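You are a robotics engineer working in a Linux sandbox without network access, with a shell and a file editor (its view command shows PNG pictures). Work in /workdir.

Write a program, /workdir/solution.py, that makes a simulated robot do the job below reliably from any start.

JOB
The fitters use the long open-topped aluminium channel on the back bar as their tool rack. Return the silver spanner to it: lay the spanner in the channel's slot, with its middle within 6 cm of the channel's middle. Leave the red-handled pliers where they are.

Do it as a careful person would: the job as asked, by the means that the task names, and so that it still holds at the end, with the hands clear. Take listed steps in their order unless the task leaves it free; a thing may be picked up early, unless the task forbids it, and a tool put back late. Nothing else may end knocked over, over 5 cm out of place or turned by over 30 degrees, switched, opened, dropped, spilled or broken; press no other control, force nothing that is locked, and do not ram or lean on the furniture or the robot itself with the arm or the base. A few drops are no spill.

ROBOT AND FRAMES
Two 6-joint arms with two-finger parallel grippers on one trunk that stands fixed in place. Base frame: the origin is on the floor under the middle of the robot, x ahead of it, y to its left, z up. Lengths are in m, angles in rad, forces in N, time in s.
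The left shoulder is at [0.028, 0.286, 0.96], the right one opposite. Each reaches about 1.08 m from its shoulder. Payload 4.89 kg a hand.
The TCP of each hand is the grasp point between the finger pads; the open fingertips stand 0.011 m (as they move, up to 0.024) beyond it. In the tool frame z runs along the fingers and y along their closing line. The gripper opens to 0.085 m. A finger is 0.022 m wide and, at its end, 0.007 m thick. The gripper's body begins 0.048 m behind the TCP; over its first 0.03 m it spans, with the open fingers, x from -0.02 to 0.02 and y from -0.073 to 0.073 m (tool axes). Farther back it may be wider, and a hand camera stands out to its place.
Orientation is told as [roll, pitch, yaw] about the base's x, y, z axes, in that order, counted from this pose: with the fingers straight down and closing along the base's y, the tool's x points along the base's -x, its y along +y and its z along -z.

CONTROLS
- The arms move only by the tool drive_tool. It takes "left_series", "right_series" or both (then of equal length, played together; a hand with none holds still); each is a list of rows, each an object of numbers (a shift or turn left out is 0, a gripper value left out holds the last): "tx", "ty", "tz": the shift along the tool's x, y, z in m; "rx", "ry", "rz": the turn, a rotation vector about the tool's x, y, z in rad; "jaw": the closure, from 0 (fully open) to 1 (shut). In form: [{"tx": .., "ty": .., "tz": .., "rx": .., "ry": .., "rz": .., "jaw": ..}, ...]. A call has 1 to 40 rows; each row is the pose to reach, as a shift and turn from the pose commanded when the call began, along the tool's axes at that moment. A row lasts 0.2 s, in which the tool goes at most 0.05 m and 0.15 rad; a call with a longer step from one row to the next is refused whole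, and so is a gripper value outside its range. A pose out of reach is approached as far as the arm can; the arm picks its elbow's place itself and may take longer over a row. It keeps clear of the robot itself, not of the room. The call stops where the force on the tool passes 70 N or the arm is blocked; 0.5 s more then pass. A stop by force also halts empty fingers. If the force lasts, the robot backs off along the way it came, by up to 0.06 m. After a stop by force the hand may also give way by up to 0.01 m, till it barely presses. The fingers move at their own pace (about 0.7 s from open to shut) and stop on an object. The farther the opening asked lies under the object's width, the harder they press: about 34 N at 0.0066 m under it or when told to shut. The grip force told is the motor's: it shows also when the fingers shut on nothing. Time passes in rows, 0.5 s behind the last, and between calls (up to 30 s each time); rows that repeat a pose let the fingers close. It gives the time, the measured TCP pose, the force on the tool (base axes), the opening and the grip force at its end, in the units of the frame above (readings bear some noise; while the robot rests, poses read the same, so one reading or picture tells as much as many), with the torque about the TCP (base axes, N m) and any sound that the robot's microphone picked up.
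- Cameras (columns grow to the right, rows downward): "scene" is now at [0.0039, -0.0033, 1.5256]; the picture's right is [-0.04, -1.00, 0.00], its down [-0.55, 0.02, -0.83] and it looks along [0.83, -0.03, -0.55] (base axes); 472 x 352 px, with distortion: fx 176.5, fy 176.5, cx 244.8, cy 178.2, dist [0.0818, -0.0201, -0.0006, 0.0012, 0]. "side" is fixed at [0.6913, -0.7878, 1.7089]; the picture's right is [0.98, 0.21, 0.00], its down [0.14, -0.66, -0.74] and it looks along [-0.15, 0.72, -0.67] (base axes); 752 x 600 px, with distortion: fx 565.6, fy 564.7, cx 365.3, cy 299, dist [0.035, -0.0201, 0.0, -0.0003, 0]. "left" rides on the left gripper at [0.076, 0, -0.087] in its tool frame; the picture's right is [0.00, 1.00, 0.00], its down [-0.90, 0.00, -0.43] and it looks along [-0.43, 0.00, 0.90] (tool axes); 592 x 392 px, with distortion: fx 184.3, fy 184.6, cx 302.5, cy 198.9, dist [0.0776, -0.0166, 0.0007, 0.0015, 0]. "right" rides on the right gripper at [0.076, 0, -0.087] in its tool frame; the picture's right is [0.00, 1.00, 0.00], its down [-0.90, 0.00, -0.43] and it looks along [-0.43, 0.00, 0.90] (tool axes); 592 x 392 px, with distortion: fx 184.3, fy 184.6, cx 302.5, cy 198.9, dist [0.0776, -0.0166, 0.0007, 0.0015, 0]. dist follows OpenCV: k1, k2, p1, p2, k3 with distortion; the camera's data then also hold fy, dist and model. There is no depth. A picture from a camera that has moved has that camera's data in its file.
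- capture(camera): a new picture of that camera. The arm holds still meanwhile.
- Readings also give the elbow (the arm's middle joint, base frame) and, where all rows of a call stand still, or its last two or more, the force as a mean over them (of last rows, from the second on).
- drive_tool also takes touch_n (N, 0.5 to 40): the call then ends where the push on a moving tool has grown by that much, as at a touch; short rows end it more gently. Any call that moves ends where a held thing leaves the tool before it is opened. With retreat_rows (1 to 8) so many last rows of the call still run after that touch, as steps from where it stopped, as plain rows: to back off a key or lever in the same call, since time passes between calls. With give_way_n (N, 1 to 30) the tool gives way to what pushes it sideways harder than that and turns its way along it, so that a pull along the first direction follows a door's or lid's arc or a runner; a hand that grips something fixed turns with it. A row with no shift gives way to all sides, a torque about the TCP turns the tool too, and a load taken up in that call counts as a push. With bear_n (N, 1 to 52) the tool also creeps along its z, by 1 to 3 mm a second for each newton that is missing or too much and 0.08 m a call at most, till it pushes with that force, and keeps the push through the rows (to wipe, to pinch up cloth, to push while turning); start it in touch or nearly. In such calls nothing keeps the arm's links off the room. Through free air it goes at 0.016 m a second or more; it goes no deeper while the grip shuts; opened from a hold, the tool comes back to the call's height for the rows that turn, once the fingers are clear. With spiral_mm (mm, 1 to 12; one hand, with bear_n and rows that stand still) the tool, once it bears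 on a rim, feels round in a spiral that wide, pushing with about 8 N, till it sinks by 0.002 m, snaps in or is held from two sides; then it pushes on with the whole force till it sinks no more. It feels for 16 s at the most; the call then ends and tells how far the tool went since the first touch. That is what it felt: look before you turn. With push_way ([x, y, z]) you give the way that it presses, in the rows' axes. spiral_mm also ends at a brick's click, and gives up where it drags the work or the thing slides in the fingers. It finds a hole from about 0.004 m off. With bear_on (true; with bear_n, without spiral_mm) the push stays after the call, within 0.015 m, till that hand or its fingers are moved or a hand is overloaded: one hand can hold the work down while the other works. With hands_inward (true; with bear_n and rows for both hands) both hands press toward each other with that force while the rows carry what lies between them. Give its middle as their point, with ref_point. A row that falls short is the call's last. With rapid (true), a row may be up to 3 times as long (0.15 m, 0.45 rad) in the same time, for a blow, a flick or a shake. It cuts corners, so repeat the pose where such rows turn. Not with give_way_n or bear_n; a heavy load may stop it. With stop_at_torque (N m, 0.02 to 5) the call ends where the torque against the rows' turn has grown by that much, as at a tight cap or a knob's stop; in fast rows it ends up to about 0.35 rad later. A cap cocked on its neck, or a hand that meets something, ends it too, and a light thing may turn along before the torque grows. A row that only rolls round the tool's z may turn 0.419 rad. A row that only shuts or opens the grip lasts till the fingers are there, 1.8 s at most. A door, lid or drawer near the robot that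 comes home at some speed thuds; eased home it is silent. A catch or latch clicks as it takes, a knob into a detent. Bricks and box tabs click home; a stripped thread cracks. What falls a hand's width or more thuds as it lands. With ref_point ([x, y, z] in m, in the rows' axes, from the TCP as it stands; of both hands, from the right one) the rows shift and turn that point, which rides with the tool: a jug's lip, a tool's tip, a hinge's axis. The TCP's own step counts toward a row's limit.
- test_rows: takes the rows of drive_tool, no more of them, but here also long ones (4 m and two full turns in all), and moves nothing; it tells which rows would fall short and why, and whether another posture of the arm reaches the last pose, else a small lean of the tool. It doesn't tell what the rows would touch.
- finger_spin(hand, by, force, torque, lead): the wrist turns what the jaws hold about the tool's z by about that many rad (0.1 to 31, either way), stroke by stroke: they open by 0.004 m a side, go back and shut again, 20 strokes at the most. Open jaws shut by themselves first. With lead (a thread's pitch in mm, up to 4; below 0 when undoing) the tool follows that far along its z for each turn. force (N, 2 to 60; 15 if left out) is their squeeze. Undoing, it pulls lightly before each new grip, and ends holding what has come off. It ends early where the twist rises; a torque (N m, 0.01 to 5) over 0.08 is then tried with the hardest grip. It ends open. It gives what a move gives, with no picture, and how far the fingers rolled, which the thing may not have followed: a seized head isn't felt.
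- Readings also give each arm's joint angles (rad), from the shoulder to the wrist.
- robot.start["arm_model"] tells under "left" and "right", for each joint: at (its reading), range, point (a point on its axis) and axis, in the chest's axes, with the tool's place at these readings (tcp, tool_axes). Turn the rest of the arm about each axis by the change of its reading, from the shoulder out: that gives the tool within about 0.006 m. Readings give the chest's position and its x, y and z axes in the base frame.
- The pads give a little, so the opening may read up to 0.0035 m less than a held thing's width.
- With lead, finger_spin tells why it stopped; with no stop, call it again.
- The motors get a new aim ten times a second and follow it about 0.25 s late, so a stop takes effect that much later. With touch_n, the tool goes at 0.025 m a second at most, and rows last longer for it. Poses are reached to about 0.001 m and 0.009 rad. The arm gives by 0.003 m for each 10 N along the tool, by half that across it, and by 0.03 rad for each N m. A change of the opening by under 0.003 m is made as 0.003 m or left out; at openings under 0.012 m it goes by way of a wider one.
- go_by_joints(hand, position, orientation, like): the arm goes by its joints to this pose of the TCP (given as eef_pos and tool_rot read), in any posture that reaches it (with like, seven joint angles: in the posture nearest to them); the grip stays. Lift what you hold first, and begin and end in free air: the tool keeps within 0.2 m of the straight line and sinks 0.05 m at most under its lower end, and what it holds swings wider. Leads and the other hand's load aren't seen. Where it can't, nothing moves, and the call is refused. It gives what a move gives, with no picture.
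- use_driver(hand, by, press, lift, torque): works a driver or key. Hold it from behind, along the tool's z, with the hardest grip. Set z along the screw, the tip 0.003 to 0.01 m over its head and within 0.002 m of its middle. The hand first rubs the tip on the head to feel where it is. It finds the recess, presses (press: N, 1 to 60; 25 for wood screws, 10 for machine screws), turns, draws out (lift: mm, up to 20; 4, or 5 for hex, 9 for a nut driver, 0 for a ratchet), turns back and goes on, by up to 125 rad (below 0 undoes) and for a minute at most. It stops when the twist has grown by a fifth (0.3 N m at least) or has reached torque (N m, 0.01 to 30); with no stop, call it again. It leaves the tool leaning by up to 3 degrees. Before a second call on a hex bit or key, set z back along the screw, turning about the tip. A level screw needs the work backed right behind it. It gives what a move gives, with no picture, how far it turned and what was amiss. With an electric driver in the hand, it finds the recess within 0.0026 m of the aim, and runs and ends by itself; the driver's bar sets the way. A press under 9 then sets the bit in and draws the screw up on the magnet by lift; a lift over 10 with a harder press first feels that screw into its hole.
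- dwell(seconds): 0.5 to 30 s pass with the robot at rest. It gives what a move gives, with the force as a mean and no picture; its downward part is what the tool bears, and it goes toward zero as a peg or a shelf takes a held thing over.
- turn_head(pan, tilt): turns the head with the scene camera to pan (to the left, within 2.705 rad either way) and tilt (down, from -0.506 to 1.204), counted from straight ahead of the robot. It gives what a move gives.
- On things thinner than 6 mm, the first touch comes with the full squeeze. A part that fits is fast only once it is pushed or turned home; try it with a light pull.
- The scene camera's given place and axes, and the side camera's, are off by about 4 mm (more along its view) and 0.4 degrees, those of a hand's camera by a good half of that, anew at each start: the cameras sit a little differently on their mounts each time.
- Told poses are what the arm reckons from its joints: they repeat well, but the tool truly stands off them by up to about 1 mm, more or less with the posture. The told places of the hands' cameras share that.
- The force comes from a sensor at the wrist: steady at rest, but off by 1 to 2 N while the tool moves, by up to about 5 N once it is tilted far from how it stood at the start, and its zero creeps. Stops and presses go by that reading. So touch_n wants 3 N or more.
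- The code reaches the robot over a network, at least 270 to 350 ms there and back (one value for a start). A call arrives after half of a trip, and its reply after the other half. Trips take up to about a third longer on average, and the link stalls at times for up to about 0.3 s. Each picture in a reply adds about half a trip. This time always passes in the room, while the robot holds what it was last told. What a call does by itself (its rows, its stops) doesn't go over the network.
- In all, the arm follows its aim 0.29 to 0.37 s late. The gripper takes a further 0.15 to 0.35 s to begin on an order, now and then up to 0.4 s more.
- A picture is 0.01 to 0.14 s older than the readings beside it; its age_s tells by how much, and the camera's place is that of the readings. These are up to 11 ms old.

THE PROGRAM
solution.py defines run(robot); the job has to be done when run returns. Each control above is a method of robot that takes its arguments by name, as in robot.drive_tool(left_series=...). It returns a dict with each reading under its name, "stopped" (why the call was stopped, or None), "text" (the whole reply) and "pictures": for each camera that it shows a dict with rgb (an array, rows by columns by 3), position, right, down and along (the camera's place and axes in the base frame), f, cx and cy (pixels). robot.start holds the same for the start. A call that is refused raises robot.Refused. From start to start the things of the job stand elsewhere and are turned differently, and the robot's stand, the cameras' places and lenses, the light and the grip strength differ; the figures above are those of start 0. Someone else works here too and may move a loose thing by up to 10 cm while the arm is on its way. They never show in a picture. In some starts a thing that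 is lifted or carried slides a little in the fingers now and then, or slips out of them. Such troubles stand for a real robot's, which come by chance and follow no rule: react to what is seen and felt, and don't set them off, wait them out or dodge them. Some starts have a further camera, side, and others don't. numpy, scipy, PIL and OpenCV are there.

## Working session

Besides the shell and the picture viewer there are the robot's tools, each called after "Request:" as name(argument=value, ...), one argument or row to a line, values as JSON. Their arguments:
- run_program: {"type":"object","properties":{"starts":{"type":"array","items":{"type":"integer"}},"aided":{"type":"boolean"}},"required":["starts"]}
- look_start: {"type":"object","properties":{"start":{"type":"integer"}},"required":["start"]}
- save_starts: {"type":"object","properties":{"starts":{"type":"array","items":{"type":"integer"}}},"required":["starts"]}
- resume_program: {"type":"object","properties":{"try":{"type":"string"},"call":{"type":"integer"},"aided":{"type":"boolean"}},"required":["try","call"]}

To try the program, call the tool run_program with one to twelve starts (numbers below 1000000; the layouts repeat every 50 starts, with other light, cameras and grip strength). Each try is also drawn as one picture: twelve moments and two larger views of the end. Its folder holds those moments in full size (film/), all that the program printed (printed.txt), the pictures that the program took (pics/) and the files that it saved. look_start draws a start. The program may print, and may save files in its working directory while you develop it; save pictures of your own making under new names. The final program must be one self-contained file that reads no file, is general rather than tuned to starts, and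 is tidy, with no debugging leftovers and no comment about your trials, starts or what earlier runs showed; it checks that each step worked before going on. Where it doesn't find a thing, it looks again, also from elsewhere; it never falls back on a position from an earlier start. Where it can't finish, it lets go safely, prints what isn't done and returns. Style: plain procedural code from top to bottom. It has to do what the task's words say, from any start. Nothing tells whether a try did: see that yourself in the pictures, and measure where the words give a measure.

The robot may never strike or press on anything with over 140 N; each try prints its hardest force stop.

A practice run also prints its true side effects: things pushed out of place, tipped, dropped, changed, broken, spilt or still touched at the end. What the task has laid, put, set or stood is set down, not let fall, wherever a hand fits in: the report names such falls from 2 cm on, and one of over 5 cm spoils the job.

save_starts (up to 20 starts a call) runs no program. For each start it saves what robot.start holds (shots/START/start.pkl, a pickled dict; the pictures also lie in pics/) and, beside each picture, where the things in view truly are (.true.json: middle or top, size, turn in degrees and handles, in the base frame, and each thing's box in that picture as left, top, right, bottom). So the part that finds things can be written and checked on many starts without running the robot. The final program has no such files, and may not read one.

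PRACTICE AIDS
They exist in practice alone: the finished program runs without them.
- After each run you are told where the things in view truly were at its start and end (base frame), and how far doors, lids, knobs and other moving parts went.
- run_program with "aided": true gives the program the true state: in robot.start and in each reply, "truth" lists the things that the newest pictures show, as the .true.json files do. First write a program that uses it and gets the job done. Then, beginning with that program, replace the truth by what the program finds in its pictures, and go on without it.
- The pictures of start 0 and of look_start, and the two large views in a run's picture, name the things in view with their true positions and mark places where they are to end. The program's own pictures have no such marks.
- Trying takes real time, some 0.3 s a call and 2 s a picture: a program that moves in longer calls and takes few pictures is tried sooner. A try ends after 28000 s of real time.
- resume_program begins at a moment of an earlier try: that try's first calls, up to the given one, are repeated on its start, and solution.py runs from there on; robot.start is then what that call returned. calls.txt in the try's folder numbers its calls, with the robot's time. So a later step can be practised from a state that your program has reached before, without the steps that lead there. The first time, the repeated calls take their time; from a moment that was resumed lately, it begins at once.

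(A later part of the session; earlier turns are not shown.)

```bash
cd /workdir; ls; ls dev; wc -l dev/main.py; cat dev/main.py | head -420
```

```text
dev
pics
runs
shots
solution.py
start0
view
aided1.py
data.py
explore1.py
explore2.py
geo.py
keys.py
main.py
main_v1.py
mk.sh
mks.sh
mont.py
sab.py
stress.py
sum.py
t1.py
t2.py
t3.py
t4.py
t5.py
t6.py
tail.py
vis.py
848 dev/main.py
"""Returns the silver spanner to the slot of the aluminium channel.

The hand cameras find the counter, the channel and the spanner. One hand takes
the spanner by its shank, lines it up with the slot by sight, lowers it until the
fingers rest on the rims, and lets go. Each step is checked; after a miss or a
slip the spanner is looked for again.

A spanner pose is (x, y, z, yaw, pitch, roll) of its middle, with its x towards
the open jaw. Channel coordinates are (along, across, height): from the channel's
middle, across counted towards the robot and height from the counter.
"""
from types import SimpleNamespace

import cv2
import numpy as np
from scipy.spatial.transform import Rotation

HANDS = {"left": 1, "right": -1}
UP = np.array([0.0, 0.0, 1.0])
TOOL_DOWN = np.diag([-1.0, 1.0, -1.0])

# The arm: tool to wrist, the wrist's two offsets, and the longest useful shoulder-to-wrist stretch.
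TOOL_LENGTH, WRIST_LINK, WRIST_OFFSET, FULL_STRETCH = 0.242, 0.100, 0.134, 0.808
# The nearly shut fingers: a thin pad at the tip, and a thicker back from a step above it.
FINGERTIP, FINGER_HALF, PAD_THICKNESS, BACK_THICKNESS, BACK_STEP = 0.0235, 0.011, 0.007, 0.0125, 0.005
FULL_OPENING, GRIP_OPENING, RELEASE_OPENING = 0.085, 0.029, 0.0178

CHANNEL_LENGTH, CHANNEL_HALF, SLOT_HALF = 0.77, 0.020, 0.017
CHANNEL_HEIGHT, CHANNEL_FLOOR = 0.024, 0.003
SPANNER_HALF, SHANK_HEIGHT, SHANK_OFFSET = 0.087, 0.004, -0.0006
JAW_AND_RING = np.array([[0.072, 0.0007, 0.0], [-0.076, -0.0005, 0.0]])

PARK_HEIGHT = 0.22        # fingertips over the counter when the hand is out of the way,
LOOK_HEIGHT = 0.087       # for a close look,
CARRY_HEIGHT = 0.036      # and while carrying
LANE = 0.10               # distance from the channel at which the spanner is carried
MIDDLE_TOLERANCE = 0.045
TOUCH_N, DRAG_N = 4, 8


# ---------------------------------------------------------------- geometry

def wrap(angle):
    return (angle + np.pi) % (2 * np.pi) - np.pi


def heading(angle):
    return np.array([np.cos(angle), np.sin(angle), 0.0])


def channel_axes(job):
    across = heading(job.angle + np.pi / 2)
    return np.array([heading(job.angle), across if across @ job.middle < 0 else -across, UP])


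def on_channel(job, along, across, height):
    return job.middle + job.top * UP + np.array([along, across, height]) @ channel_axes(job)


def channel_coordinates(job, points):
    return (points - on_channel(job, 0, 0, 0)) @ channel_axes(job).T


def at_height(job, point, height):
    return np.array([point[0], point[1], job.top + height])


def spanner_axes(poses):
    return Rotation.from_euler("xyz", poses[..., [5, 4, 3]]).as_matrix()


def on_spanner(pose, points):
    return pose[:3] + np.asarray(points) @ spanner_axes(pose).T


# ---------------------------------------------------------------- the arms

def tool_axes(yaw, lean):
    return (Rotation.from_rotvec(lean) * Rotation.from_euler("z", yaw)).as_matrix() @ TOOL_DOWN


def arm_posture(job, hand, tip, axes=TOOL_DOWN):
    """The direction of the arm and its shoulder-to-wrist stretch with the fingertips at tip."""
    base = np.add(job.readings["arm_model"][hand]["point"][0], job.readings["chest position"])
    wrist = tip - (TOOL_LENGTH + FINGERTIP) * axes[:, 2] - base
    offset = np.arcsin(min(WRIST_OFFSET / np.hypot(wrist[0], wrist[1]), 1))
    direction = np.arctan2(wrist[1], wrist[0]) + HANDS[hand] * offset
    link = np.cross(axes[:, 2], heading(direction + np.pi / 2))
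    wrist = wrist - WRIST_LINK * link / np.linalg.norm(link)
    return direction, np.hypot(wrist @ heading(direction), wrist[2])


def lean_to_reach(job, hand, tip, about=None, lean=np.zeros(3)):
    """Adds to lean the least outward tilt, about a given axis if any, that brings tip within reach."""
    axis = heading(arm_posture(job, hand, tip)[0] - np.pi / 2)
    if about is not None:
        axis = about * np.copysign(1, about @ axis)
    for angle in np.arange(0, 0.6, 0.005):
        if arm_posture(job, hand, tip, tool_axes(0, lean + angle * axis))[1] < FULL_STRETCH:
            break
    return lean + angle * axis


def hand_pose(job, hand):
    """Fingertip position, tool axes, yaw and lean as last read."""
    axes = Rotation.from_euler("xyz", job.readings[hand + "_tool_rot"]).as_matrix() @ TOOL_DOWN
    tilt = np.cross(-UP, axes[:, 2])
    lean = tilt / np.sinc(np.arcsin(min(np.linalg.norm(tilt), 1)) / np.pi)
    level = Rotation.from_rotvec(-lean).as_matrix() @ axes @ TOOL_DOWN
    tip = np.array(job.readings[hand + "_eef_pos"]) + FINGERTIP * axes[:, 2]
    return SimpleNamespace(tip=tip, axes=axes, yaw=np.arctan2(level[1, 0], level[0, 0]), lean=lean)


def wrist_turn(job, hand, tip, yaw):
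    return wrap(yaw - arm_posture(job, hand, tip)[0])


def drive(job, hand, rows, **options):
    reply = job.robot.drive_tool(**{hand + "_series": rows}, **options)
    job.readings.update(reply)
    return reply["stopped"] is None


def closure(opening):
    return float(np.clip(1 - opening / FULL_OPENING, 0, 1))


def move(job, hand, tip, yaw=None, lean=None, opening=None, step=0.04, **options):
    """Takes the fingertips along a straight line; False if the move was stopped on the way."""
    start = hand_pose(job, hand)
    lean = lean_to_reach(job, hand, tip) if lean is None else lean
    turn = 0.0
    if yaw is not None:
        turn = (arm_posture(job, hand, tip)[0] + wrist_turn(job, hand, tip, yaw)
                - arm_posture(job, hand, start.tip)[0] - wrist_turn(job, hand, start.tip, start.yaw))
    count = int(max(np.linalg.norm(tip - start.tip) / step, (abs(turn) + np.linalg.norm(lean - start.lean)) / 0.12)) + 1
    for first in range(0, count, 24):
        now = hand_pose(job, hand)
        rows = []
        for share in np.arange(first + 1, min(first + 24, count) + 1) / count:
            axes = tool_axes(start.yaw + share * turn, start.lean + share * (lean - start.lean))
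            shift = start.tip + share * (tip - start.tip) - now.tip - FINGERTIP * (axes - now.axes)[:, 2]
            values = [*(shift @ now.axes), *Rotation.from_matrix(now.axes.T @ axes).as_rotvec()]
            rows.append(dict(zip(("tx", "ty", "tz", "rx", "ry", "rz"), map(float, values))))
            if opening is not None:
                rows[-1]["jaw"] = closure(opening)
        if not drive(job, hand, rows, **options):
            return False
    return True


def lower(job, hand, height):
    """Feels straight down to a height over the counter; True if something was touched first."""
    now = hand_pose(job, hand)
    return not move(job, hand, at_height(job, now.tip, height), lean=now.lean, step=0.003, touch_n=TOUCH_N)


def rise(job, hand, height):
    now = hand_pose(job, hand)
    if now.tip[2] < job.top + height - 0.003:
        move(job, hand, at_height(job, now.tip, height), step=0.012)


def set_opening(job, hand, opening):
    drive(job, hand, [{"jaw": closure(opening)}] * 3)


def is_holding(job, hand):
    return 0.006 < job.readings[hand + "_opening"] < 0.020 and job.readings[hand + "_grip_force"] > 5


def work_with(job, hand):
    """Parks the other hand out of the way."""
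    if job.hand != hand:
        other = "left" if hand == "right" else "right"
        rise(job, other, LOOK_HEIGHT)
        move(job, other, np.array([0.40, 0.58 * HANDS[other], job.top + PARK_HEIGHT]), 0.0, opening=FULL_OPENING)
        job.hand = hand


# ---------------------------------------------------------------- pictures

# One finger's outline in the hand camera, shut and open, in focal lengths from the picture's centre.
FINGER_SHUT = np.array([(0, 23), (10, 22), (20, 28), (26, 55), (56, 61), (70, 70), (230, 195),
                        (0, 195), (0, 150), (4, 150), (4, 90), (0, 60)]) / 184
FINGER_OPEN = np.array([(67, 30), (78, 30), (98, 44), (126, 77), (195, 96), (215, 109), (295, 195),
                        (0, 195), (0, 130), (80, 130), (92, 105), (67, 55)]) / 184


def blur(image, sigma):
    return cv2.GaussianBlur(image, (0, 0), sigma)


def sample(image, pixels):
    return cv2.remap(image, np.float32(pixels), None, cv2.INTER_LINEAR, borderValue=0)


def make_view(picture, opening):
    """The picture with its log brightness and a mask of what the gripper leaves free."""
    view = dict(picture)
    view["shade"] = blur(np.log(np.asarray(picture["rgb"], np.float32).mean(2) + 20), 0.6)
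    free = np.zeros_like(view["shade"])
    free[1:-1, 1:-1] = 1
    finger = FINGER_SHUT + (FINGER_OPEN - FINGER_SHUT) * opening / FULL_OPENING
    for side in (-1, 1):
        cv2.fillPoly(free, [np.int32(finger * [side, 1] * view["f"] + [view["cx"], view["cy"]])], 0)
    view["free"] = cv2.erode(free, np.ones((11, 11), np.uint8))
    return view


def take_view(job, hand):
    return make_view(job.robot.capture(camera=hand)["pictures"][hand], job.readings[hand + "_opening"])


def corrected(job, hand, view):
    """The view with its camera moved to where the calibration puts it."""
    sideways, seen_top = job.calibration[hand]
    return {**view, "position": view["position"] + sideways * view["right"] + (job.top - seen_top) * UP}


def look(job, hand):
    return corrected(job, hand, take_view(job, hand))


def project(view, points):
    ray = points - view["position"]
    depth = ray @ view["along"]
    x, y = (ray @ view[axis] / np.maximum(depth, 1e-4) for axis in ("right", "down"))
    k1, k2, p1, p2, k3 = view.get("dist", np.zeros(5))
    r2 = x * x + y * y
    gain = 1 + r2 * (k1 + r2 * (k2 + r2 * k3))
    u = view["f"] * (x * gain + 2 * p1 * x * y + p2 * (r2 + 2 * x * x)) + view["cx"]
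    v = view.get("fy", view["f"]) * (y * gain + p1 * (r2 + 2 * y * y) + 2 * p2 * x * y) + view["cy"]
    return np.where(((depth > 0.01) & (r2 < 3.5))[..., None], np.stack([u, v], -1), -99)


def level_grid(centre, angle, along, across):
    return centre + along[:, None, None] * heading(angle) + across[None, :, None] * heading(angle + np.pi / 2)


def steps(half, cell):
    return np.arange(-round(half / cell), round(half / cell) + 1) * cell


def from_above(view, grid):
    """Log brightness at the grid's points, and which of them the camera sees."""
    pixels = project(view, grid)
    return sample(view["shade"], pixels), np.float32(sample(view["free"], pixels) > 0.99)


def grain(view, grid):
    """Fine detail at the grid's points, without the slow changes of the light."""
    shade, seen = from_above(view, grid)
    fine, coarse = (blur(shade * seen, sigma) / np.maximum(blur(seen, sigma), 1e-3) for sigma in (1, 4))
    return (fine - coarse) * seen, seen


def camera_offset(view):
    """How far the camera sits to the right of its told place, from the symmetry of the open fingers."""
    f, finger_depth = view["f"], 0.10
    slope = np.tanh(cv2.Sobel(view["shade"], cv2.CV_32F, 1, 0))
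    spread, rows = np.meshgrid(np.arange(0.33 * f, 0.62 * f), view["cy"] + np.arange(0.12 * f, 0.38 * f))
    middles = view["cx"] + steps(12, 0.1)
    likeness = [(sample(slope, np.dstack([middle + spread, rows])) * sample(slope, np.dstack([middle - spread, rows]))).sum()
                for middle in middles]
    return (view["cx"] - middles[np.argmin(likeness)]) / f * finger_depth


def counter_height(first, second):
    """The height at which the counter's grain coincides in two views of one camera, or None."""
    eye = (first["position"] + second["position"]) / 2
    heights = eye[2] - np.arange(0.15, 0.5, 0.002)
    scores = []
    for z in heights:
        grid = level_grid(np.array([eye[0] + 0.2, eye[1], z]), 0, steps(0.25, 0.003), steps(0.3, 0.003))
        (one, seen_one), (two, seen_two) = grain(first, grid), grain(second, grid)
        plain = np.float32(cv2.dilate(np.maximum(np.abs(one), np.abs(two)), np.ones((9, 9), np.uint8)) < 0.08)
        one, two = (image * plain * seen_one * seen_two for image in (one, two))
        scores.append((one * two).sum() / np.sqrt((one * one).sum() * (two * two).sum() + 1e-3))
    scores = np.array(scores)
    if scores.max() < 0.35:
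        return None
    return np.average(heights, weights=np.clip(scores - 0.9 * scores.max(), 0, None))


# ---------------------------------------------------------------- seeing the channel

def channel_shades(across, eye_across, eye_height):
    """Expected log brightness along the sight lines through points across the channel at rim height."""
    slant = (across - eye_across) / eye_height
    at_floor = across + slant * (CHANNEL_HEIGHT - CHANNEL_FLOOR)
    at_counter = across + slant * CHANNEL_HEIGHT
    slot, rim = np.abs(across) < SLOT_HALF, np.abs(across) < CHANNEL_HALF
    floor = slot & (np.abs(at_floor) < SLOT_HALF)
    outer_wall = (np.abs(at_counter) < CHANNEL_HALF) | (at_counter * across < 0)
    return np.float32(np.select([floor, slot, rim, outer_wall], [-0.2, -1.0, 0.0, -0.6], 0.0))


def channel_response(view, centre, angle, along, margin, cell):
    """How well the channel's cross-section matches, and whether it is seen, by place along and shift across a line."""
    rim = centre + CHANNEL_HEIGHT * UP
    section, shifts = steps(0.064, cell), steps(margin, cell)
    pad = len(section) // 2
    shade, seen = from_above(view, level_grid(rim, angle, along, steps((pad + len(shifts) // 2) * cell, cell)))
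    eye = (view["position"] - rim) @ np.array([heading(angle + np.pi / 2), UP]).T
    pixel = max(np.linalg.norm(eye) / view["f"] / cell, 1.0)
    soften = cv2.getGaussianKernel(2 * int(3 * pixel) + 1, pixel, cv2.CV_32F).T
    model = np.gradient(cv2.filter2D(channel_shades(section, *eye)[None], -1, soften), axis=1)
    peak, energy = np.abs(model).max(), (model ** 2).sum()
    seen = cv2.erode(seen, np.ones(soften.shape, np.uint8))
    slope = peak * np.tanh(np.gradient(cv2.filter2D(shade, -1, soften), axis=1) / peak) * seen
    near_edges = cv2.dilate(np.float32(np.abs(model) > 0.05 * peak), np.ones((1, 4 * int(pixel) + 1), np.uint8))
    match = cv2.filter2D(slope, -1, model) / np.sqrt(energy * (cv2.filter2D(slope ** 2, -1, near_edges) + 0.1 * energy))
    cover = np.float32(cv2.filter2D(seen, -1, model ** 2 / energy) > 0.8)
    return (match * cover)[:, pad:-pad], cover[:, pad:-pad]


def fit_channel(view, centre, angle, along, margin, cell):
    """Refines a guessed centre line; also gives the match and the cover at each place along it."""
    for margin in (margin, 6 * cell):
        match, cover = channel_response(view, centre, angle, along, margin, cell)
        columns, rows = np.meshgrid(np.arange(match.shape[1]), np.arange(len(along)))
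        turns = steps(margin, cell / 2) / along[-1]
        lines = [np.dstack([columns + turn * along[:, None] / cell, rows]) for turn in turns]
        totals = np.array([sample(match, line).sum(0) for line in lines])
        best, shift = np.unravel_index(totals.argmax(), totals.shape)
        centre = centre + steps(margin, cell)[shift] * heading(angle + np.pi / 2)
        angle += np.arctan(turns[best])
    return centre, angle, sample(match, lines[best])[:, shift], sample(cover, lines[best])[:, shift]


def channel_guesses(views, top):
    """Long dark bands with brighter counter on both sides, as (centre, angle)."""
    cell, eye = 0.005, np.mean([view["position"] for view in views], 0)
    centre, span = np.array([eye[0] + 0.2, eye[1], top]), steps(0.75, cell)
    maps = [from_above(view, level_grid(centre + CHANNEL_HEIGHT / 2 * UP, 0, span, span)) for view in views]
    size = len(span)
    bands = []
    for angle in np.radians(np.arange(0, 180, 2)):
        turn = cv2.getRotationMatrix2D((size // 2, size // 2), -np.degrees(angle), 1)
        votes = 0
        for images in maps:
            shade, seen = (cv2.warpAffine(image, turn, (size, size)) for image in images)
            before, after = (np.roll(cv2.blur(shade, (3, 3)), shift, 1) for shift in (11, -11))
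            darkness = np.minimum(before, after) - cv2.blur(shade, (9, 3)) - 0.5 * np.abs(before - after)
            votes = votes + np.clip(darkness - 0.1, -0.1, 0.3) * (cv2.blur(seen, (25, 3)) > 0.99)
        votes = cv2.blur(votes, (1, round(CHANNEL_LENGTH / cell)), borderType=cv2.BORDER_CONSTANT)
        for _ in range(2):
            i, j = np.unravel_index(votes.argmax(), votes.shape)
            bands.append((votes[i, j], centre + span[i] * heading(angle) + span[j] * heading(angle + np.pi / 2), angle))
            votes[:, max(j - 10, 0):j + 11] = -1
    guesses = []
    for _, place, angle in sorted(bands, key=lambda band: -band[0]):
        if all(abs((place - p) @ heading(a + np.pi / 2)) > 0.05 or abs(np.sin(angle - a)) > 0.15 for p, a in guesses):
            guesses.append((place, angle))
    return guesses[:3]


def find_channel(views, top):
    """Middle and angle of the channel, or None unless both its section and its ends show clearly."""
    along = steps(0.7, 0.004)
    inside = np.float32(np.abs(along[:, None] - along) < CHANNEL_LENGTH / 2)
    found, best_gain = None, 40
    for centre, angle in channel_guesses(views, top):
        centres, angles, matches, covers = zip(*(fit_channel(view, centre, angle, along, 0.03, 0.001) for view in views))
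        weights = np.clip(np.sum(matches, 1), 1e-3, None) ** 2
        evidence = np.sum(matches, 0) - 0.35 * np.sum(covers, 0)
        gain = inside @ evidence - (1 - inside) @ np.clip(evidence, 0, None)
        likely = along[gain > gain.max() - 1.5]
        if gain.max() > best_gain and np.ptp(likely) < 0.04:
            angle, best_gain = np.average(angles, weights=weights), gain.max()
            found = np.average(centres, 0, weights) + likely.mean() * heading(angle), angle
    return found


def refit_channel(job, view, spanner, shifts=(0,)):
    """Corrects the channel's line from a close view, leaving out what the spanner hides; False if it is not there."""
    hidden = np.zeros_like(view["free"])
    pixels = project(view, on_spanner(spanner, SPANNER_EDGES[0]))
    for parts in ((0,), (1, 2), (3, 4)):
        cv2.fillConvexPoly(hidden, cv2.convexHull(np.int32(pixels[np.isin(SPANNER_PART, parts)])), 1)
    view = {**view, "free": view["free"] * (1 - cv2.dilate(hidden, np.ones((5, 5), np.uint8)))}
    place = channel_coordinates(job, spanner[:3])[0]
    for shift in shifts:
        centre, angle, match, cover = fit_channel(view, on_channel(job, place, shift, 0), job.angle,
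                                                  steps(0.16, 0.004), 0.016, 0.0004)
        if cover.sum() >= 10 and match.sum() > 0.45 * cover.sum():
            job.middle, job.angle = (centre - place * heading(angle)) * [1, 1, 0], angle
            return True
    return False


# ---------------------------------------------------------------- seeing the spanner

def outline(millimetres, height, spacing=2.5):
    """Starts and ends of short even pieces of a line on the spanner, in metres."""
    points = np.array(millimetres, float)
    run = np.r_[0, np.cumsum(np.linalg.norm(np.diff(points, axis=0), axis=1))]
    at = np.linspace(0, run[-1], int(run[-1] / spacing) + 2)
    ends = np.stack([np.interp(at, run, points[:, 0]), np.interp(at, run, points[:, 1]), height + 0 * at], 1) / 1000
    return np.stack([ends[:-1], ends[1:]])


CIRCLE = np.array([heading(angle)[:2] for angle in np.linspace(0, 2 * np.pi, 25)])
SHANK = np.hstack([outline([(-64, 5.5), (0, 5.2), (40, 5.3), (58, 6.5)], 1, 5),
                   outline([(-64, -6), (0, -6.3), (40, -7.3), (60, -9.7)], 1, 5)])
JAW = np.hstack([outline([(60, 7), (62.5, 10.5), (66, 13), (72, 14.6), (78, 13.5), (83, 10.5)], 0),
                 outline([(82, 10.3), (68.5, 6.7), (67.5, 0.5), (71.8, -7.5), (86, -3.4)], 1),
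                 outline([(87, -5.5), (83, -10.2), (78, -12.6), (72, -13.2), (66, -12.2), (63, -10.3)], 0)])
RING = np.hstack([outline(CIRCLE * radius + [-76, -0.5], 3) for radius in (10.8, 6.7)])
SPANNER_EDGES = np.hstack([SHANK, JAW, RING])
# Five parts are scored: the shank, and the crosswise and the lengthwise edges of the jaw and of the ring.
LENGTHWISE = np.abs(SPANNER_EDGES[1] - SPANNER_EDGES[0]).argmax(1) == 0
SPANNER_PART = np.repeat([-1, 1, 3], [SHANK.shape[1], JAW.shape[1], RING.shape[1]]) + LENGTHWISE
PART_WEIGHTS = np.float32([(SPANNER_PART == part) / (SPANNER_PART == part).sum() for part in range(5)])


def edge_field(shade, free, soft):
    """Edge directions as doubled-angle vectors, so that bright and dark chrome look alike."""
    gx, gy = cv2.Sobel(shade, cv2.CV_32F, 1, 0) / 8, cv2.Sobel(shade, cv2.CV_32F, 0, 1) / 8
```

```bash
cd /workdir; sed -n '421,1000p' dev/main.py
```

```text
    weight = free / (gx * gx + gy * gy + soft * soft)
    return np.dstack([(gx * gx - gy * gy) * weight, 2 * gx * gy * weight])


def blend(parts):
    """One score from those of the parts; the poorest part counts heavily."""
    return (parts[0] + parts.sum(0)) / 9 + parts.min(0) / 3


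def part_scores(view, field, poses):
    points = np.einsum("nij,epj->enpi", spanner_axes(poses), SPANNER_EDGES, optimize=True) + poses[:, None, :3]
    first, second = project(view, points)
    du, dv = np.moveaxis(second - first, -1, 0)
    edges = sample(field, (first + second) / 2)
    match = (edges[..., 0] * (dv * dv - du * du) - edges[..., 1] * 2 * du * dv) / (du * du + dv * dv + 1e-9)
    return PART_WEIGHTS @ (match + 0.15 * (1 - sample(view["free"], (first + second) / 2))).T


def fit_spanner(view, pose, spread):
    """Refines a pose by matching the outline; spread says how far each number may be off. Gives pose and score."""
    random = np.random.default_rng(0)
    edges = edge_field(view["shade"], view["free"], 0.05)
    pixel = np.linalg.norm(pose[:3] - view["position"]) / view["f"]
    for scale, soften in ((1, 0.002), (0.6, 0.0015), (0.3, 0.001), (0.15, 0.0005)):
        field = blur(edges, max(soften / pixel, 0.6))
        for _ in range(4):
            poses = pose + random.normal(size=(200, 6)) * spread * scale * random.uniform(0.1, 0.7, (200, 1))
            poses[0] = pose
            parts = part_scores(view, field, poses)
            best = (parts[0] + parts.sum(0)).argmax()
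            pose = poses[best]
    return pose, blend(parts[:, best])


def spanner_guesses(view, centre, reach, count):
    """Level poses at the height of centre at which the outline roughly matches, with their scores."""
    cell, pad = 0.002, 46
    span = steps(reach + pad * cell, cell / 2)
    grid = level_grid(centre, 0, span, span)
    shade, seen = from_above(view, grid)
    field = blur(edge_field(shade, cv2.erode(seen, np.ones((3, 3), np.uint8)), 0.025), 1.5)[::2, ::2]
    layers = [field @ np.float32([np.cos(angle), -np.sin(angle)]) for angle in np.arange(16) * np.pi / 8]
    grid = grid[::2, ::2][pad:-pad, pad:-pad]
    size = len(grid)
    best, best_yaw = np.full((size, size), -1.0), np.zeros((size, size))
    for yaw in np.radians(np.arange(0, 360, 3)):
        first, second = SPANNER_EDGES @ Rotation.from_euler("z", yaw).as_matrix().T
        directions = np.int32(np.round(np.arctan2(*(second - first).T[1::-1]) * 16 / np.pi)) % 16
        rows, columns = np.int32(np.round((first + second).T[:2] / 2 / cell)) + pad
        parts = np.zeros((5, size, size), np.float32)
        for part, direction, i, j in zip(SPANNER_PART, directions, rows, columns):
            parts[part] += layers[direction][i:i + size, j:j + size]
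        score = blend(parts * PART_WEIGHTS.max(1)[:, None, None])
        best_yaw[score > best] = yaw
        best = np.maximum(best, score)
    guesses = []
    for _ in range(count):
        i, j = np.unravel_index(best.argmax(), best.shape)
        guesses.append((np.r_[grid[i, j], best_yaw[i, j], 0, 0], best[i, j]))
        best[max(i - 8, 0):i + 9, max(j - 8, 0):j + 9] = -1
    return guesses


def find_spanner(job, view, centre, reach, heights):
    """Fitted poses and their scores, best first, for a spanner at one of these heights, either face up."""
    guesses = [guess for height in heights for guess in spanner_guesses(view, at_height(job, centre, height), reach, 4)]
    spread = [0.004, 0.004, 0.004, 0.04, 0.06 * (len(heights) > 1), 0]
    fits = [fit_spanner(view, pose + [0, 0, 0, 0, 0, roll], spread)
            for pose, _ in sorted(guesses, key=lambda guess: -guess[1])[:4] for roll in (0, np.pi)]
    return sorted(fits, key=lambda fit: -fit[1])


# ---------------------------------------------------------------- the steps of the job

def survey(job):
    """Looks over the counter with both hands, from further places if need be, until the channel is found."""
    for ahead, aside in ((0.52, 0.0), (0.62, 0.0), (0.44, 0.0), (0.56, 0.12), (0.56, -0.12)):
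        if job.hand:
            rise(job, job.hand, LOOK_HEIGHT)
        order = sorted(HANDS, key=lambda hand: hand != job.hand)
        job.hand = None
        views = {hand: [] for hand in HANDS}
        for spacing in (0.30, 0.16):
            for hand in order:
                tip = np.array([ahead, aside + spacing * HANDS[hand], 1.25])
                move(job, hand, tip, 0.0, np.array([0, -0.17, 0]), FULL_OPENING)
            for hand in order:
                views[hand].append(take_view(job, hand))
        if not job.calibration:
            tops = {hand: counter_height(*views[hand]) for hand in HANDS}
            if None in tops.values() or abs(tops["left"] - tops["right"]) > 0.025:
                continue
            job.top = np.mean(list(tops.values()))
            job.calibration = {hand: (np.mean([camera_offset(view) for view in views[hand]]), tops[hand]) for hand in HANDS}
        job.views = [corrected(job, hand, view) for hand in HANDS for view in views[hand]]
        found = find_channel(job.views, job.top)
        if found:
            job.middle, job.angle = found[0] * [1, 1, 0], found[1]
            return True
    return False


def places_to_search(job):
    """Likely spanner poses in the survey's pictures, then a sweep of the counter about the channel."""
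    fits = []
    for view in job.views:
        for pose, score in find_spanner(job, view, view["position"] + [0.2, 0, 0], 0.3, [SHANK_HEIGHT]):
            on_line = abs(channel_coordinates(job, pose[:3])[1]) < 0.04
            fits.append((pose, score - 0.1 * on_line))
    places = []
    for pose, score in sorted(fits, key=lambda fit: -fit[1]):
        if score > 0.25 and all(np.linalg.norm(pose[:3] - other[:3]) > 0.08 for other in places):
            places.append(pose)
    sweep = [np.r_[on_channel(job, along, across, SHANK_HEIGHT), job.angle, 0, 0]
             for across in (0.02, 0.2) for along in (0, 0.18, 0.36, -0.18, -0.36)]
    return places[:3] + sweep


def choose_hand(job, place):
    """The hand to take the spanner from a place, and whether it can also bring it to the slot."""
    take = {hand: arm_posture(job, hand, at_height(job, place, 0))[1] for hand in HANDS}
    bring = {hand: arm_posture(job, hand, on_channel(job, 0, 0, CARRY_HEIGHT))[1] for hand in HANDS}
    bringers = [hand for hand in HANDS if bring[hand] <= max(FULL_STRETCH + 0.017, min(bring.values()))]
    able = [hand for hand in bringers if take[hand] <= max(FULL_STRETCH + 0.007, min(take.values()))]
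    if able:
        return min(able, key=lambda hand: (hand != job.hand, max(take[hand], bring[hand]))), True
    return min(take, key=take.get), False


def grip_yaw(job, hand, spanner):
    """The hand's yaw along the spanner, with the camera over the jaw if the wrist allows."""
    if abs(wrist_turn(job, hand, spanner[:3], spanner[3] + np.pi)) < 2.75:
        return spanner[3] + np.pi
    return spanner[3]


def inspect(job, guess):
    """Follows up a guess with close looks until the spanner lies under the hand; gives its pose or None."""
    for _ in range(5):
        hand = choose_hand(job, guess)[0]
        work_with(job, hand)
        rise(job, hand, CARRY_HEIGHT)
        move(job, hand, at_height(job, guess, LOOK_HEIGHT), grip_yaw(job, hand, guess), opening=FULL_OPENING)
        view = look(job, hand)
        spanner, score = find_spanner(job, view, guess, 0.15, [SHANK_HEIGHT, 0.016, 0.028])[0]
        settled = np.linalg.norm(spanner[:2] - guess[:2]) < 0.025 and abs(wrap(spanner[3] - guess[3])) < 0.3
        if settled and score > 0.35 and choose_hand(job, spanner)[0] == hand:
            by_channel = (np.abs(channel_coordinates(job, spanner[:3]))[:2] < [0.3, 0.07]).all()
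            return spanner if not by_channel or refit_channel(job, view, spanner, (0, -0.02, 0.02)) else None
        if score < (0.35 if settled else 0.24):
            return None
        guess = spanner
    return None


def locate_spanner(job):
    """The spanner's pose from a close look: where it was last known, else wherever a search leads."""
    spanner = None if job.last_seen is None else inspect(job, job.last_seen)
    if spanner is None and (job.last_seen is None or survey(job)):
        for guess in places_to_search(job):
            spanner = inspect(job, guess)
            if spanner is not None:
                break
    return spanner


def channel_height_at(job, points):
    along, across, _ = np.abs(channel_coordinates(job, points)).T
    heights = np.select([across < SLOT_HALF - 0.002, across < CHANNEL_HALF + 0.002], [CHANNEL_FLOOR, CHANNEL_HEIGHT], 0)
    return heights * (along < CHANNEL_LENGTH / 2 + 0.015)


def plan_grip(job, spanner):
    """A place along the shank and an opening at which the fingers get down beside it, or None."""
    plans = []
    for place in steps(0.05, 0.005):
        point = on_spanner(spanner, [place, 0, 0])
        for opening in (GRIP_OPENING, 0.021):
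            floor = 0
            for thickness, relief in ((PAD_THICKNESS, 0), (BACK_THICKNESS, BACK_STEP)):
                footprint = level_grid(point, spanner[3], steps(FINGER_HALF, 0.001), steps(opening / 2 + thickness, 0.0005))
                floor = max(floor, channel_height_at(job, footprint.reshape(-1, 3)).max() - relief)
            shortfall = floor - max(point[2] - job.top - SHANK_HEIGHT, 0)
            failures = sum(np.linalg.norm((point - other)[:2]) < 0.022 and opening >= width for other, width in job.failed_grips)
            if shortfall < 0.005:
                plans.append((abs(place) - opening + 10 * max(shortfall, 0) + 0.1 * failures, place, opening))
    return min(plans)[1:] if plans else None


def touch_down(job, hand, along, across):
    """Lowers the shut fingertips, closing along the channel, at a place by it; gives the height at which they touch."""
    point = on_channel(job, along, across, CARRY_HEIGHT)
    yaw = min(job.angle - np.pi / 2, job.angle + np.pi / 2, key=lambda yaw: abs(wrist_turn(job, hand, point, yaw)))
    move(job, hand, at_height(job, point, LOOK_HEIGHT), yaw, opening=0)
    move(job, hand, point + 0.01 * UP, yaw, step=0.02)
    lower(job, hand, 0)
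    return hand_pose(job, hand).tip[2] - job.top


def lies_in_slot(job, hand, spanner):
    """Whether the spanner lies between the walls and under the rims. A doubtful height is corrected by touch."""
    ends = channel_coordinates(job, on_spanner(spanner, JAW_AND_RING))
    if (np.abs(ends[:, :2]) > [CHANNEL_LENGTH / 2, 0.010]).any():
        return False
    if ends[:, 2].max() < 0.016:
        return True
    along, _, seen = ends.mean(0) + 0.75 * (ends[ends[:, 2].argmax()] - ends.mean(0))
    felt = touch_down(job, hand, along, 0) - SHANK_HEIGHT
    rise(job, hand, LOOK_HEIGHT)
    spanner[2] += felt - seen
    return felt < 0.014


def drag_from_wall(job, hand, spanner):
    """Slides the spanner away from the channel's outer wall, with the shut fingertips pressing on its shank."""
    along, across, _ = channel_coordinates(job, spanner[:3])
    side = np.sign(across)
    if touch_down(job, hand, along, side * max(abs(across), CHANNEL_HALF + FINGER_HALF + 0.005)) < CHANNEL_HEIGHT - 0.003:
        now = hand_pose(job, hand)
        move(job, hand, now.tip + 0.04 * side * channel_axes(job)[1], lean=now.lean, step=0.004, bear_n=DRAG_N)


def push_to_middle(job, hand, spanner):
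    """Pushes the spanner along the slot from its outer end."""
    along = channel_coordinates(job, spanner[:3])[0]
    side = np.sign(along)
    if touch_down(job, hand, along + side * (SPANNER_HALF + 0.02), 0) < CHANNEL_FLOOR + 0.003:
        now = hand_pose(job, hand)
        move(job, hand, now.tip + 0.002 * UP, lean=now.lean)
        goal = on_channel(job, side * (SPANNER_HALF + PAD_THICKNESS), 0, now.tip[2] - job.top + 0.002)
        move(job, hand, goal, step=0.004, touch_n=TOUCH_N)
        job.last_seen[:2] = job.middle[:2]


def pick_up(job, hand, spanner, place, opening):
    """Grips the shank, checking up to the last that it lies between the fingers, and lifts it to carrying height."""
    yaw = grip_yaw(job, hand, spanner)
    spread = [0.006, 0.006, 0.004, 0.05, 0.03, 0]
    point = on_spanner(spanner, [place, SHANK_OFFSET, 0])
    for _ in range(3):
        move(job, hand, point + (CARRY_HEIGHT - SHANK_HEIGHT) * UP, yaw, opening=opening, step=0.02)
        spanner, score = fit_spanner(look(job, hand), spanner, spread)
        if score < 0.25:
            return False
        yaw += wrap(2 * (spanner[3] - yaw)) / 2
        point = on_spanner(spanner, [place, SHANK_OFFSET, 0])
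        now = hand_pose(job, hand)
        if (np.abs((point - now.tip) @ now.axes)[:2] < [0.008, 0.003]).all():
            break

    shank = on_spanner(spanner, np.outer(steps(SPANNER_HALF, 0.002), [1, 0, 0]))
    on_counter = not channel_height_at(job, shank).any()
    move(job, hand, point + 0.025 * UP, yaw, lean_to_reach(job, hand, point), step=0.01, touch_n=TOUCH_N)
    touched = lower(job, hand, -0.014 if on_counter else point[2] - job.top - 0.007)
    now = hand_pose(job, hand)
    spanner, score = fit_spanner(look(job, hand), spanner, spread)
    off_centre = (on_spanner(spanner, [place, SHANK_OFFSET, 0]) - now.tip) @ now.axes[:, 1]
    if score > 0.18 and abs(off_centre) < opening / 2 - 0.004 and now.tip[2] < point[2] + SHANK_HEIGHT + 0.001:
        set_opening(job, hand, 0)
    if not is_holding(job, hand):
        job.failed_grips.append((point, opening))
        set_opening(job, hand, opening)
        return False

    lift = CARRY_HEIGHT + SHANK_HEIGHT - (shank[:, 2].min() - job.top)
    if on_counter and touched and abs(now.tip[2] - job.top) < 0.008:
        job.top, lift, spanner[4] = now.tip[2], CARRY_HEIGHT, 0
    spanner[:3] += now.tip + SHANK_HEIGHT * UP - on_spanner(spanner, [place, SHANK_OFFSET, 0])
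    note_grip(job, hand, spanner)
    move(job, hand, now.tip + lift * UP, step=0.01)
    return is_holding(job, hand)


def note_grip(job, hand, spanner):
    now = hand_pose(job, hand)
    job.grip = SimpleNamespace(middle=(spanner[:3] - now.tip) @ now.axes, axes=now.axes.T @ spanner_axes(spanner))


def held_pose(job, hand):
    """The pose of the spanner as it last sat in the fingers."""
    now = hand_pose(job, hand)
    angles = Rotation.from_matrix(now.axes @ job.grip.axes).as_euler("xyz")
    return np.r_[now.tip + now.axes @ job.grip.middle, angles[::-1]]


def see_held(job, hand, view):
    """Measures how the spanner sits in the fingers; None if it is not seen there."""
    view = {**view, "free": np.ones_like(view["free"])}
    expected = held_pose(job, hand)
    spanner, score = fit_spanner(view, expected, [0.005, 0.005, 0.004, 0.03, 0.06, 0])
    if score < 0.4:
        guesses = [expected + np.r_[slide * heading(expected[3]), 0, pitch, 0]
                   for slide in (-0.015, 0, 0.015) for pitch in (-0.2, 0, 0.2)]
        fits = [fit_spanner(view, guess, [0.008, 0.008, 0.005, 0.03, 0.12, 0]) for guess in guesses]
        spanner, score = max(fits + [(spanner, score)], key=lambda fit: fit[1])
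    if score < 0.3:
        return None
    # One camera cannot tell a slight tilt from a change of distance, so only a clear tilt is believed.
    if abs(spanner[4] - expected[4]) < 0.13:
        spanner[[2, 4]] = expected[[2, 4]]
    spanner = fit_spanner(view, spanner, [0.003, 0.003, 0.003, 0.015, 0, 0])[0]
    note_grip(job, hand, spanner)
    return spanner


def carry(job, hand, goal, step):
    """Brings the spanner, level and parallel to the channel, over a point; False if it slipped out."""
    axis = job.grip.axes[:, 0] * np.sign(job.grip.axes[0, 0])
    now = hand_pose(job, hand)
    options = []
    for direction in (job.angle, job.angle + np.pi):
        yaw = direction + np.pi + np.arctan2(axis[1], axis[0])
        levelling = -np.arcsin(axis[2]) * heading(direction + np.pi / 2)
        lean = lean_to_reach(job, hand, at_height(job, goal, CARRY_HEIGHT), heading(job.angle), levelling)
        tip = at_height(job, goal - tool_axes(yaw, lean) @ job.grip.middle, CARRY_HEIGHT)
        turn = wrist_turn(job, hand, tip, yaw)
        cost = abs(turn - wrist_turn(job, hand, now.tip, now.yaw)) + 10 * (abs(turn) > 2.85)
        options.append((cost, tip, yaw, lean))
    _, tip, yaw, lean = min(options, key=lambda option: option[0])
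    move(job, hand, tip, yaw, lean, step=step)
    job.last_seen = held_pose(job, hand)
    return is_holding(job, hand)


def bare_spot(job):
    """A place beside the channel where the survey saw nothing lying and that both hands reach."""
    spots = []
    for across in (LANE, LANE + 0.05):
        for along in steps(0.4, 0.025):
            spot = on_channel(job, along, across, 0)
            grid = level_grid(spot, job.angle, steps(0.11, 0.003), steps(0.033, 0.003))
            details = [np.abs(detail).max() for detail, seen in (grain(view, grid) for view in job.views) if seen.all()]
            stretch = max(arm_posture(job, hand, spot + CARRY_HEIGHT * UP)[1] for hand in HANDS)
            clutter = max(np.median(details) - 0.1, 0) if details else 1
            spots.append((10 * clutter + 20 * max(stretch - FULL_STRETCH, 0) + abs(along) + across, spot))
    return min(spots, key=lambda spot: spot[0])[1]


def let_go(job, hand):
    """Sets down whatever the hand still holds, right where it is."""
    if is_holding(job, hand):
        lower(job, hand, -0.01)
        set_opening(job, hand, GRIP_OPENING)


def slot_misses(job, hand):
    """How far the held spanner's jaw and ring are from the slot's centre line, both seen in one picture."""
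    view = look(job, hand)
    spanner = see_held(job, hand, view)
    if spanner is None or not refit_channel(job, view, spanner):
        return None
    return np.abs(channel_coordinates(job, on_spanner(spanner, JAW_AND_RING))[:, 1])


def lay_in_slot(job, hand):
    """Carries the spanner to the slot, lines it up by sight and lets go once it is inside; else keeps hold of it."""
    if not carry(job, hand, on_channel(job, 0, LANE, 0), 0.025):
        return
    view = look(job, hand)
    spanner = see_held(job, hand, view)
    askew = abs(job.grip.axes[2, 0]) > 0.17 or abs(job.grip.middle[0]) > 0.032
    if spanner is None or askew or not refit_channel(job, view, spanner, sorted(steps(0.12, 0.02), key=abs)):
        return

    for attempt in range(8):
        misses = slot_misses(job, hand) if carry(job, hand, on_channel(job, 0, 0, 0), 0.02) else None
        if misses is None:
            return
        if (misses > np.array([0.0010, 0.0020]) + 0.0003 * attempt).any():
            continue
        lower(job, hand, CHANNEL_HEIGHT - BACK_STEP - 0.006)
        misses = slot_misses(job, hand) if is_holding(job, hand) else None
        depth = CHANNEL_HEIGHT - (hand_pose(job, hand).tip[2] - job.top)
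        if misses is not None and (misses < [0.0026, 0.005]).all() and depth > 0.0025:
            set_opening(job, hand, RELEASE_OPENING)
        rise(job, hand, CARRY_HEIGHT)
        if not is_holding(job, hand):
            return


def return_spanner(job):
    """Works until the spanner is seen in the middle of the slot. Gives None, or what is not done."""
    for attempt in range(24):
        if attempt % 4 == 0 and not survey(job):
            return "the channel was not found"
        spanner = job.last_seen = locate_spanner(job)
        if spanner is None:
            return "the spanner was not found"
        hand = job.hand
        along, across, _ = channel_coordinates(job, spanner[:3])

        if lies_in_slot(job, hand, spanner):
            if abs(along) > MIDDLE_TOLERANCE:
                push_to_middle(job, hand, spanner)
                continue
            if not survey(job):
                return "the spanner is in the slot, but its place there could not be checked"
            distance = np.linalg.norm(spanner[:2] - job.middle[:2])
            if distance < MIDDLE_TOLERANCE:
                print(f"Done: the spanner lies in the slot, {distance * 100:.1f} cm from the channel's middle.")
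                return None
            continue

        grip = plan_grip(job, spanner)
        if grip is None:
            if abs(across) > CHANNEL_HALF:
                drag_from_wall(job, hand, spanner)
        elif pick_up(job, hand, spanner, *grip):
            if choose_hand(job, spanner)[1]:
                lay_in_slot(job, hand)
            # Still held means out of this hand's reach or badly gripped: it is set down and taken afresh.
            if is_holding(job, hand) and carry(job, hand, bare_spot(job), 0.025):
                let_go(job, hand)
    return "the spanner could not be laid in the middle of the slot"


def run(robot):
    job = SimpleNamespace(robot=robot, readings=dict(robot.start), hand=None, top=None, calibration=None, views=[],
                          middle=None, angle=None, last_seen=None, grip=None, failed_grips=[])
    try:
        problem = return_spanner(job)
    except robot.Refused as refusal:
        problem = f"the robot refused a step ({refusal})"
    if problem:
        print(f"Not done: {problem}.")
        if job.hand:
            let_go(job, job.hand)
            rise(job, job.hand, PARK_HEIGHT)
```

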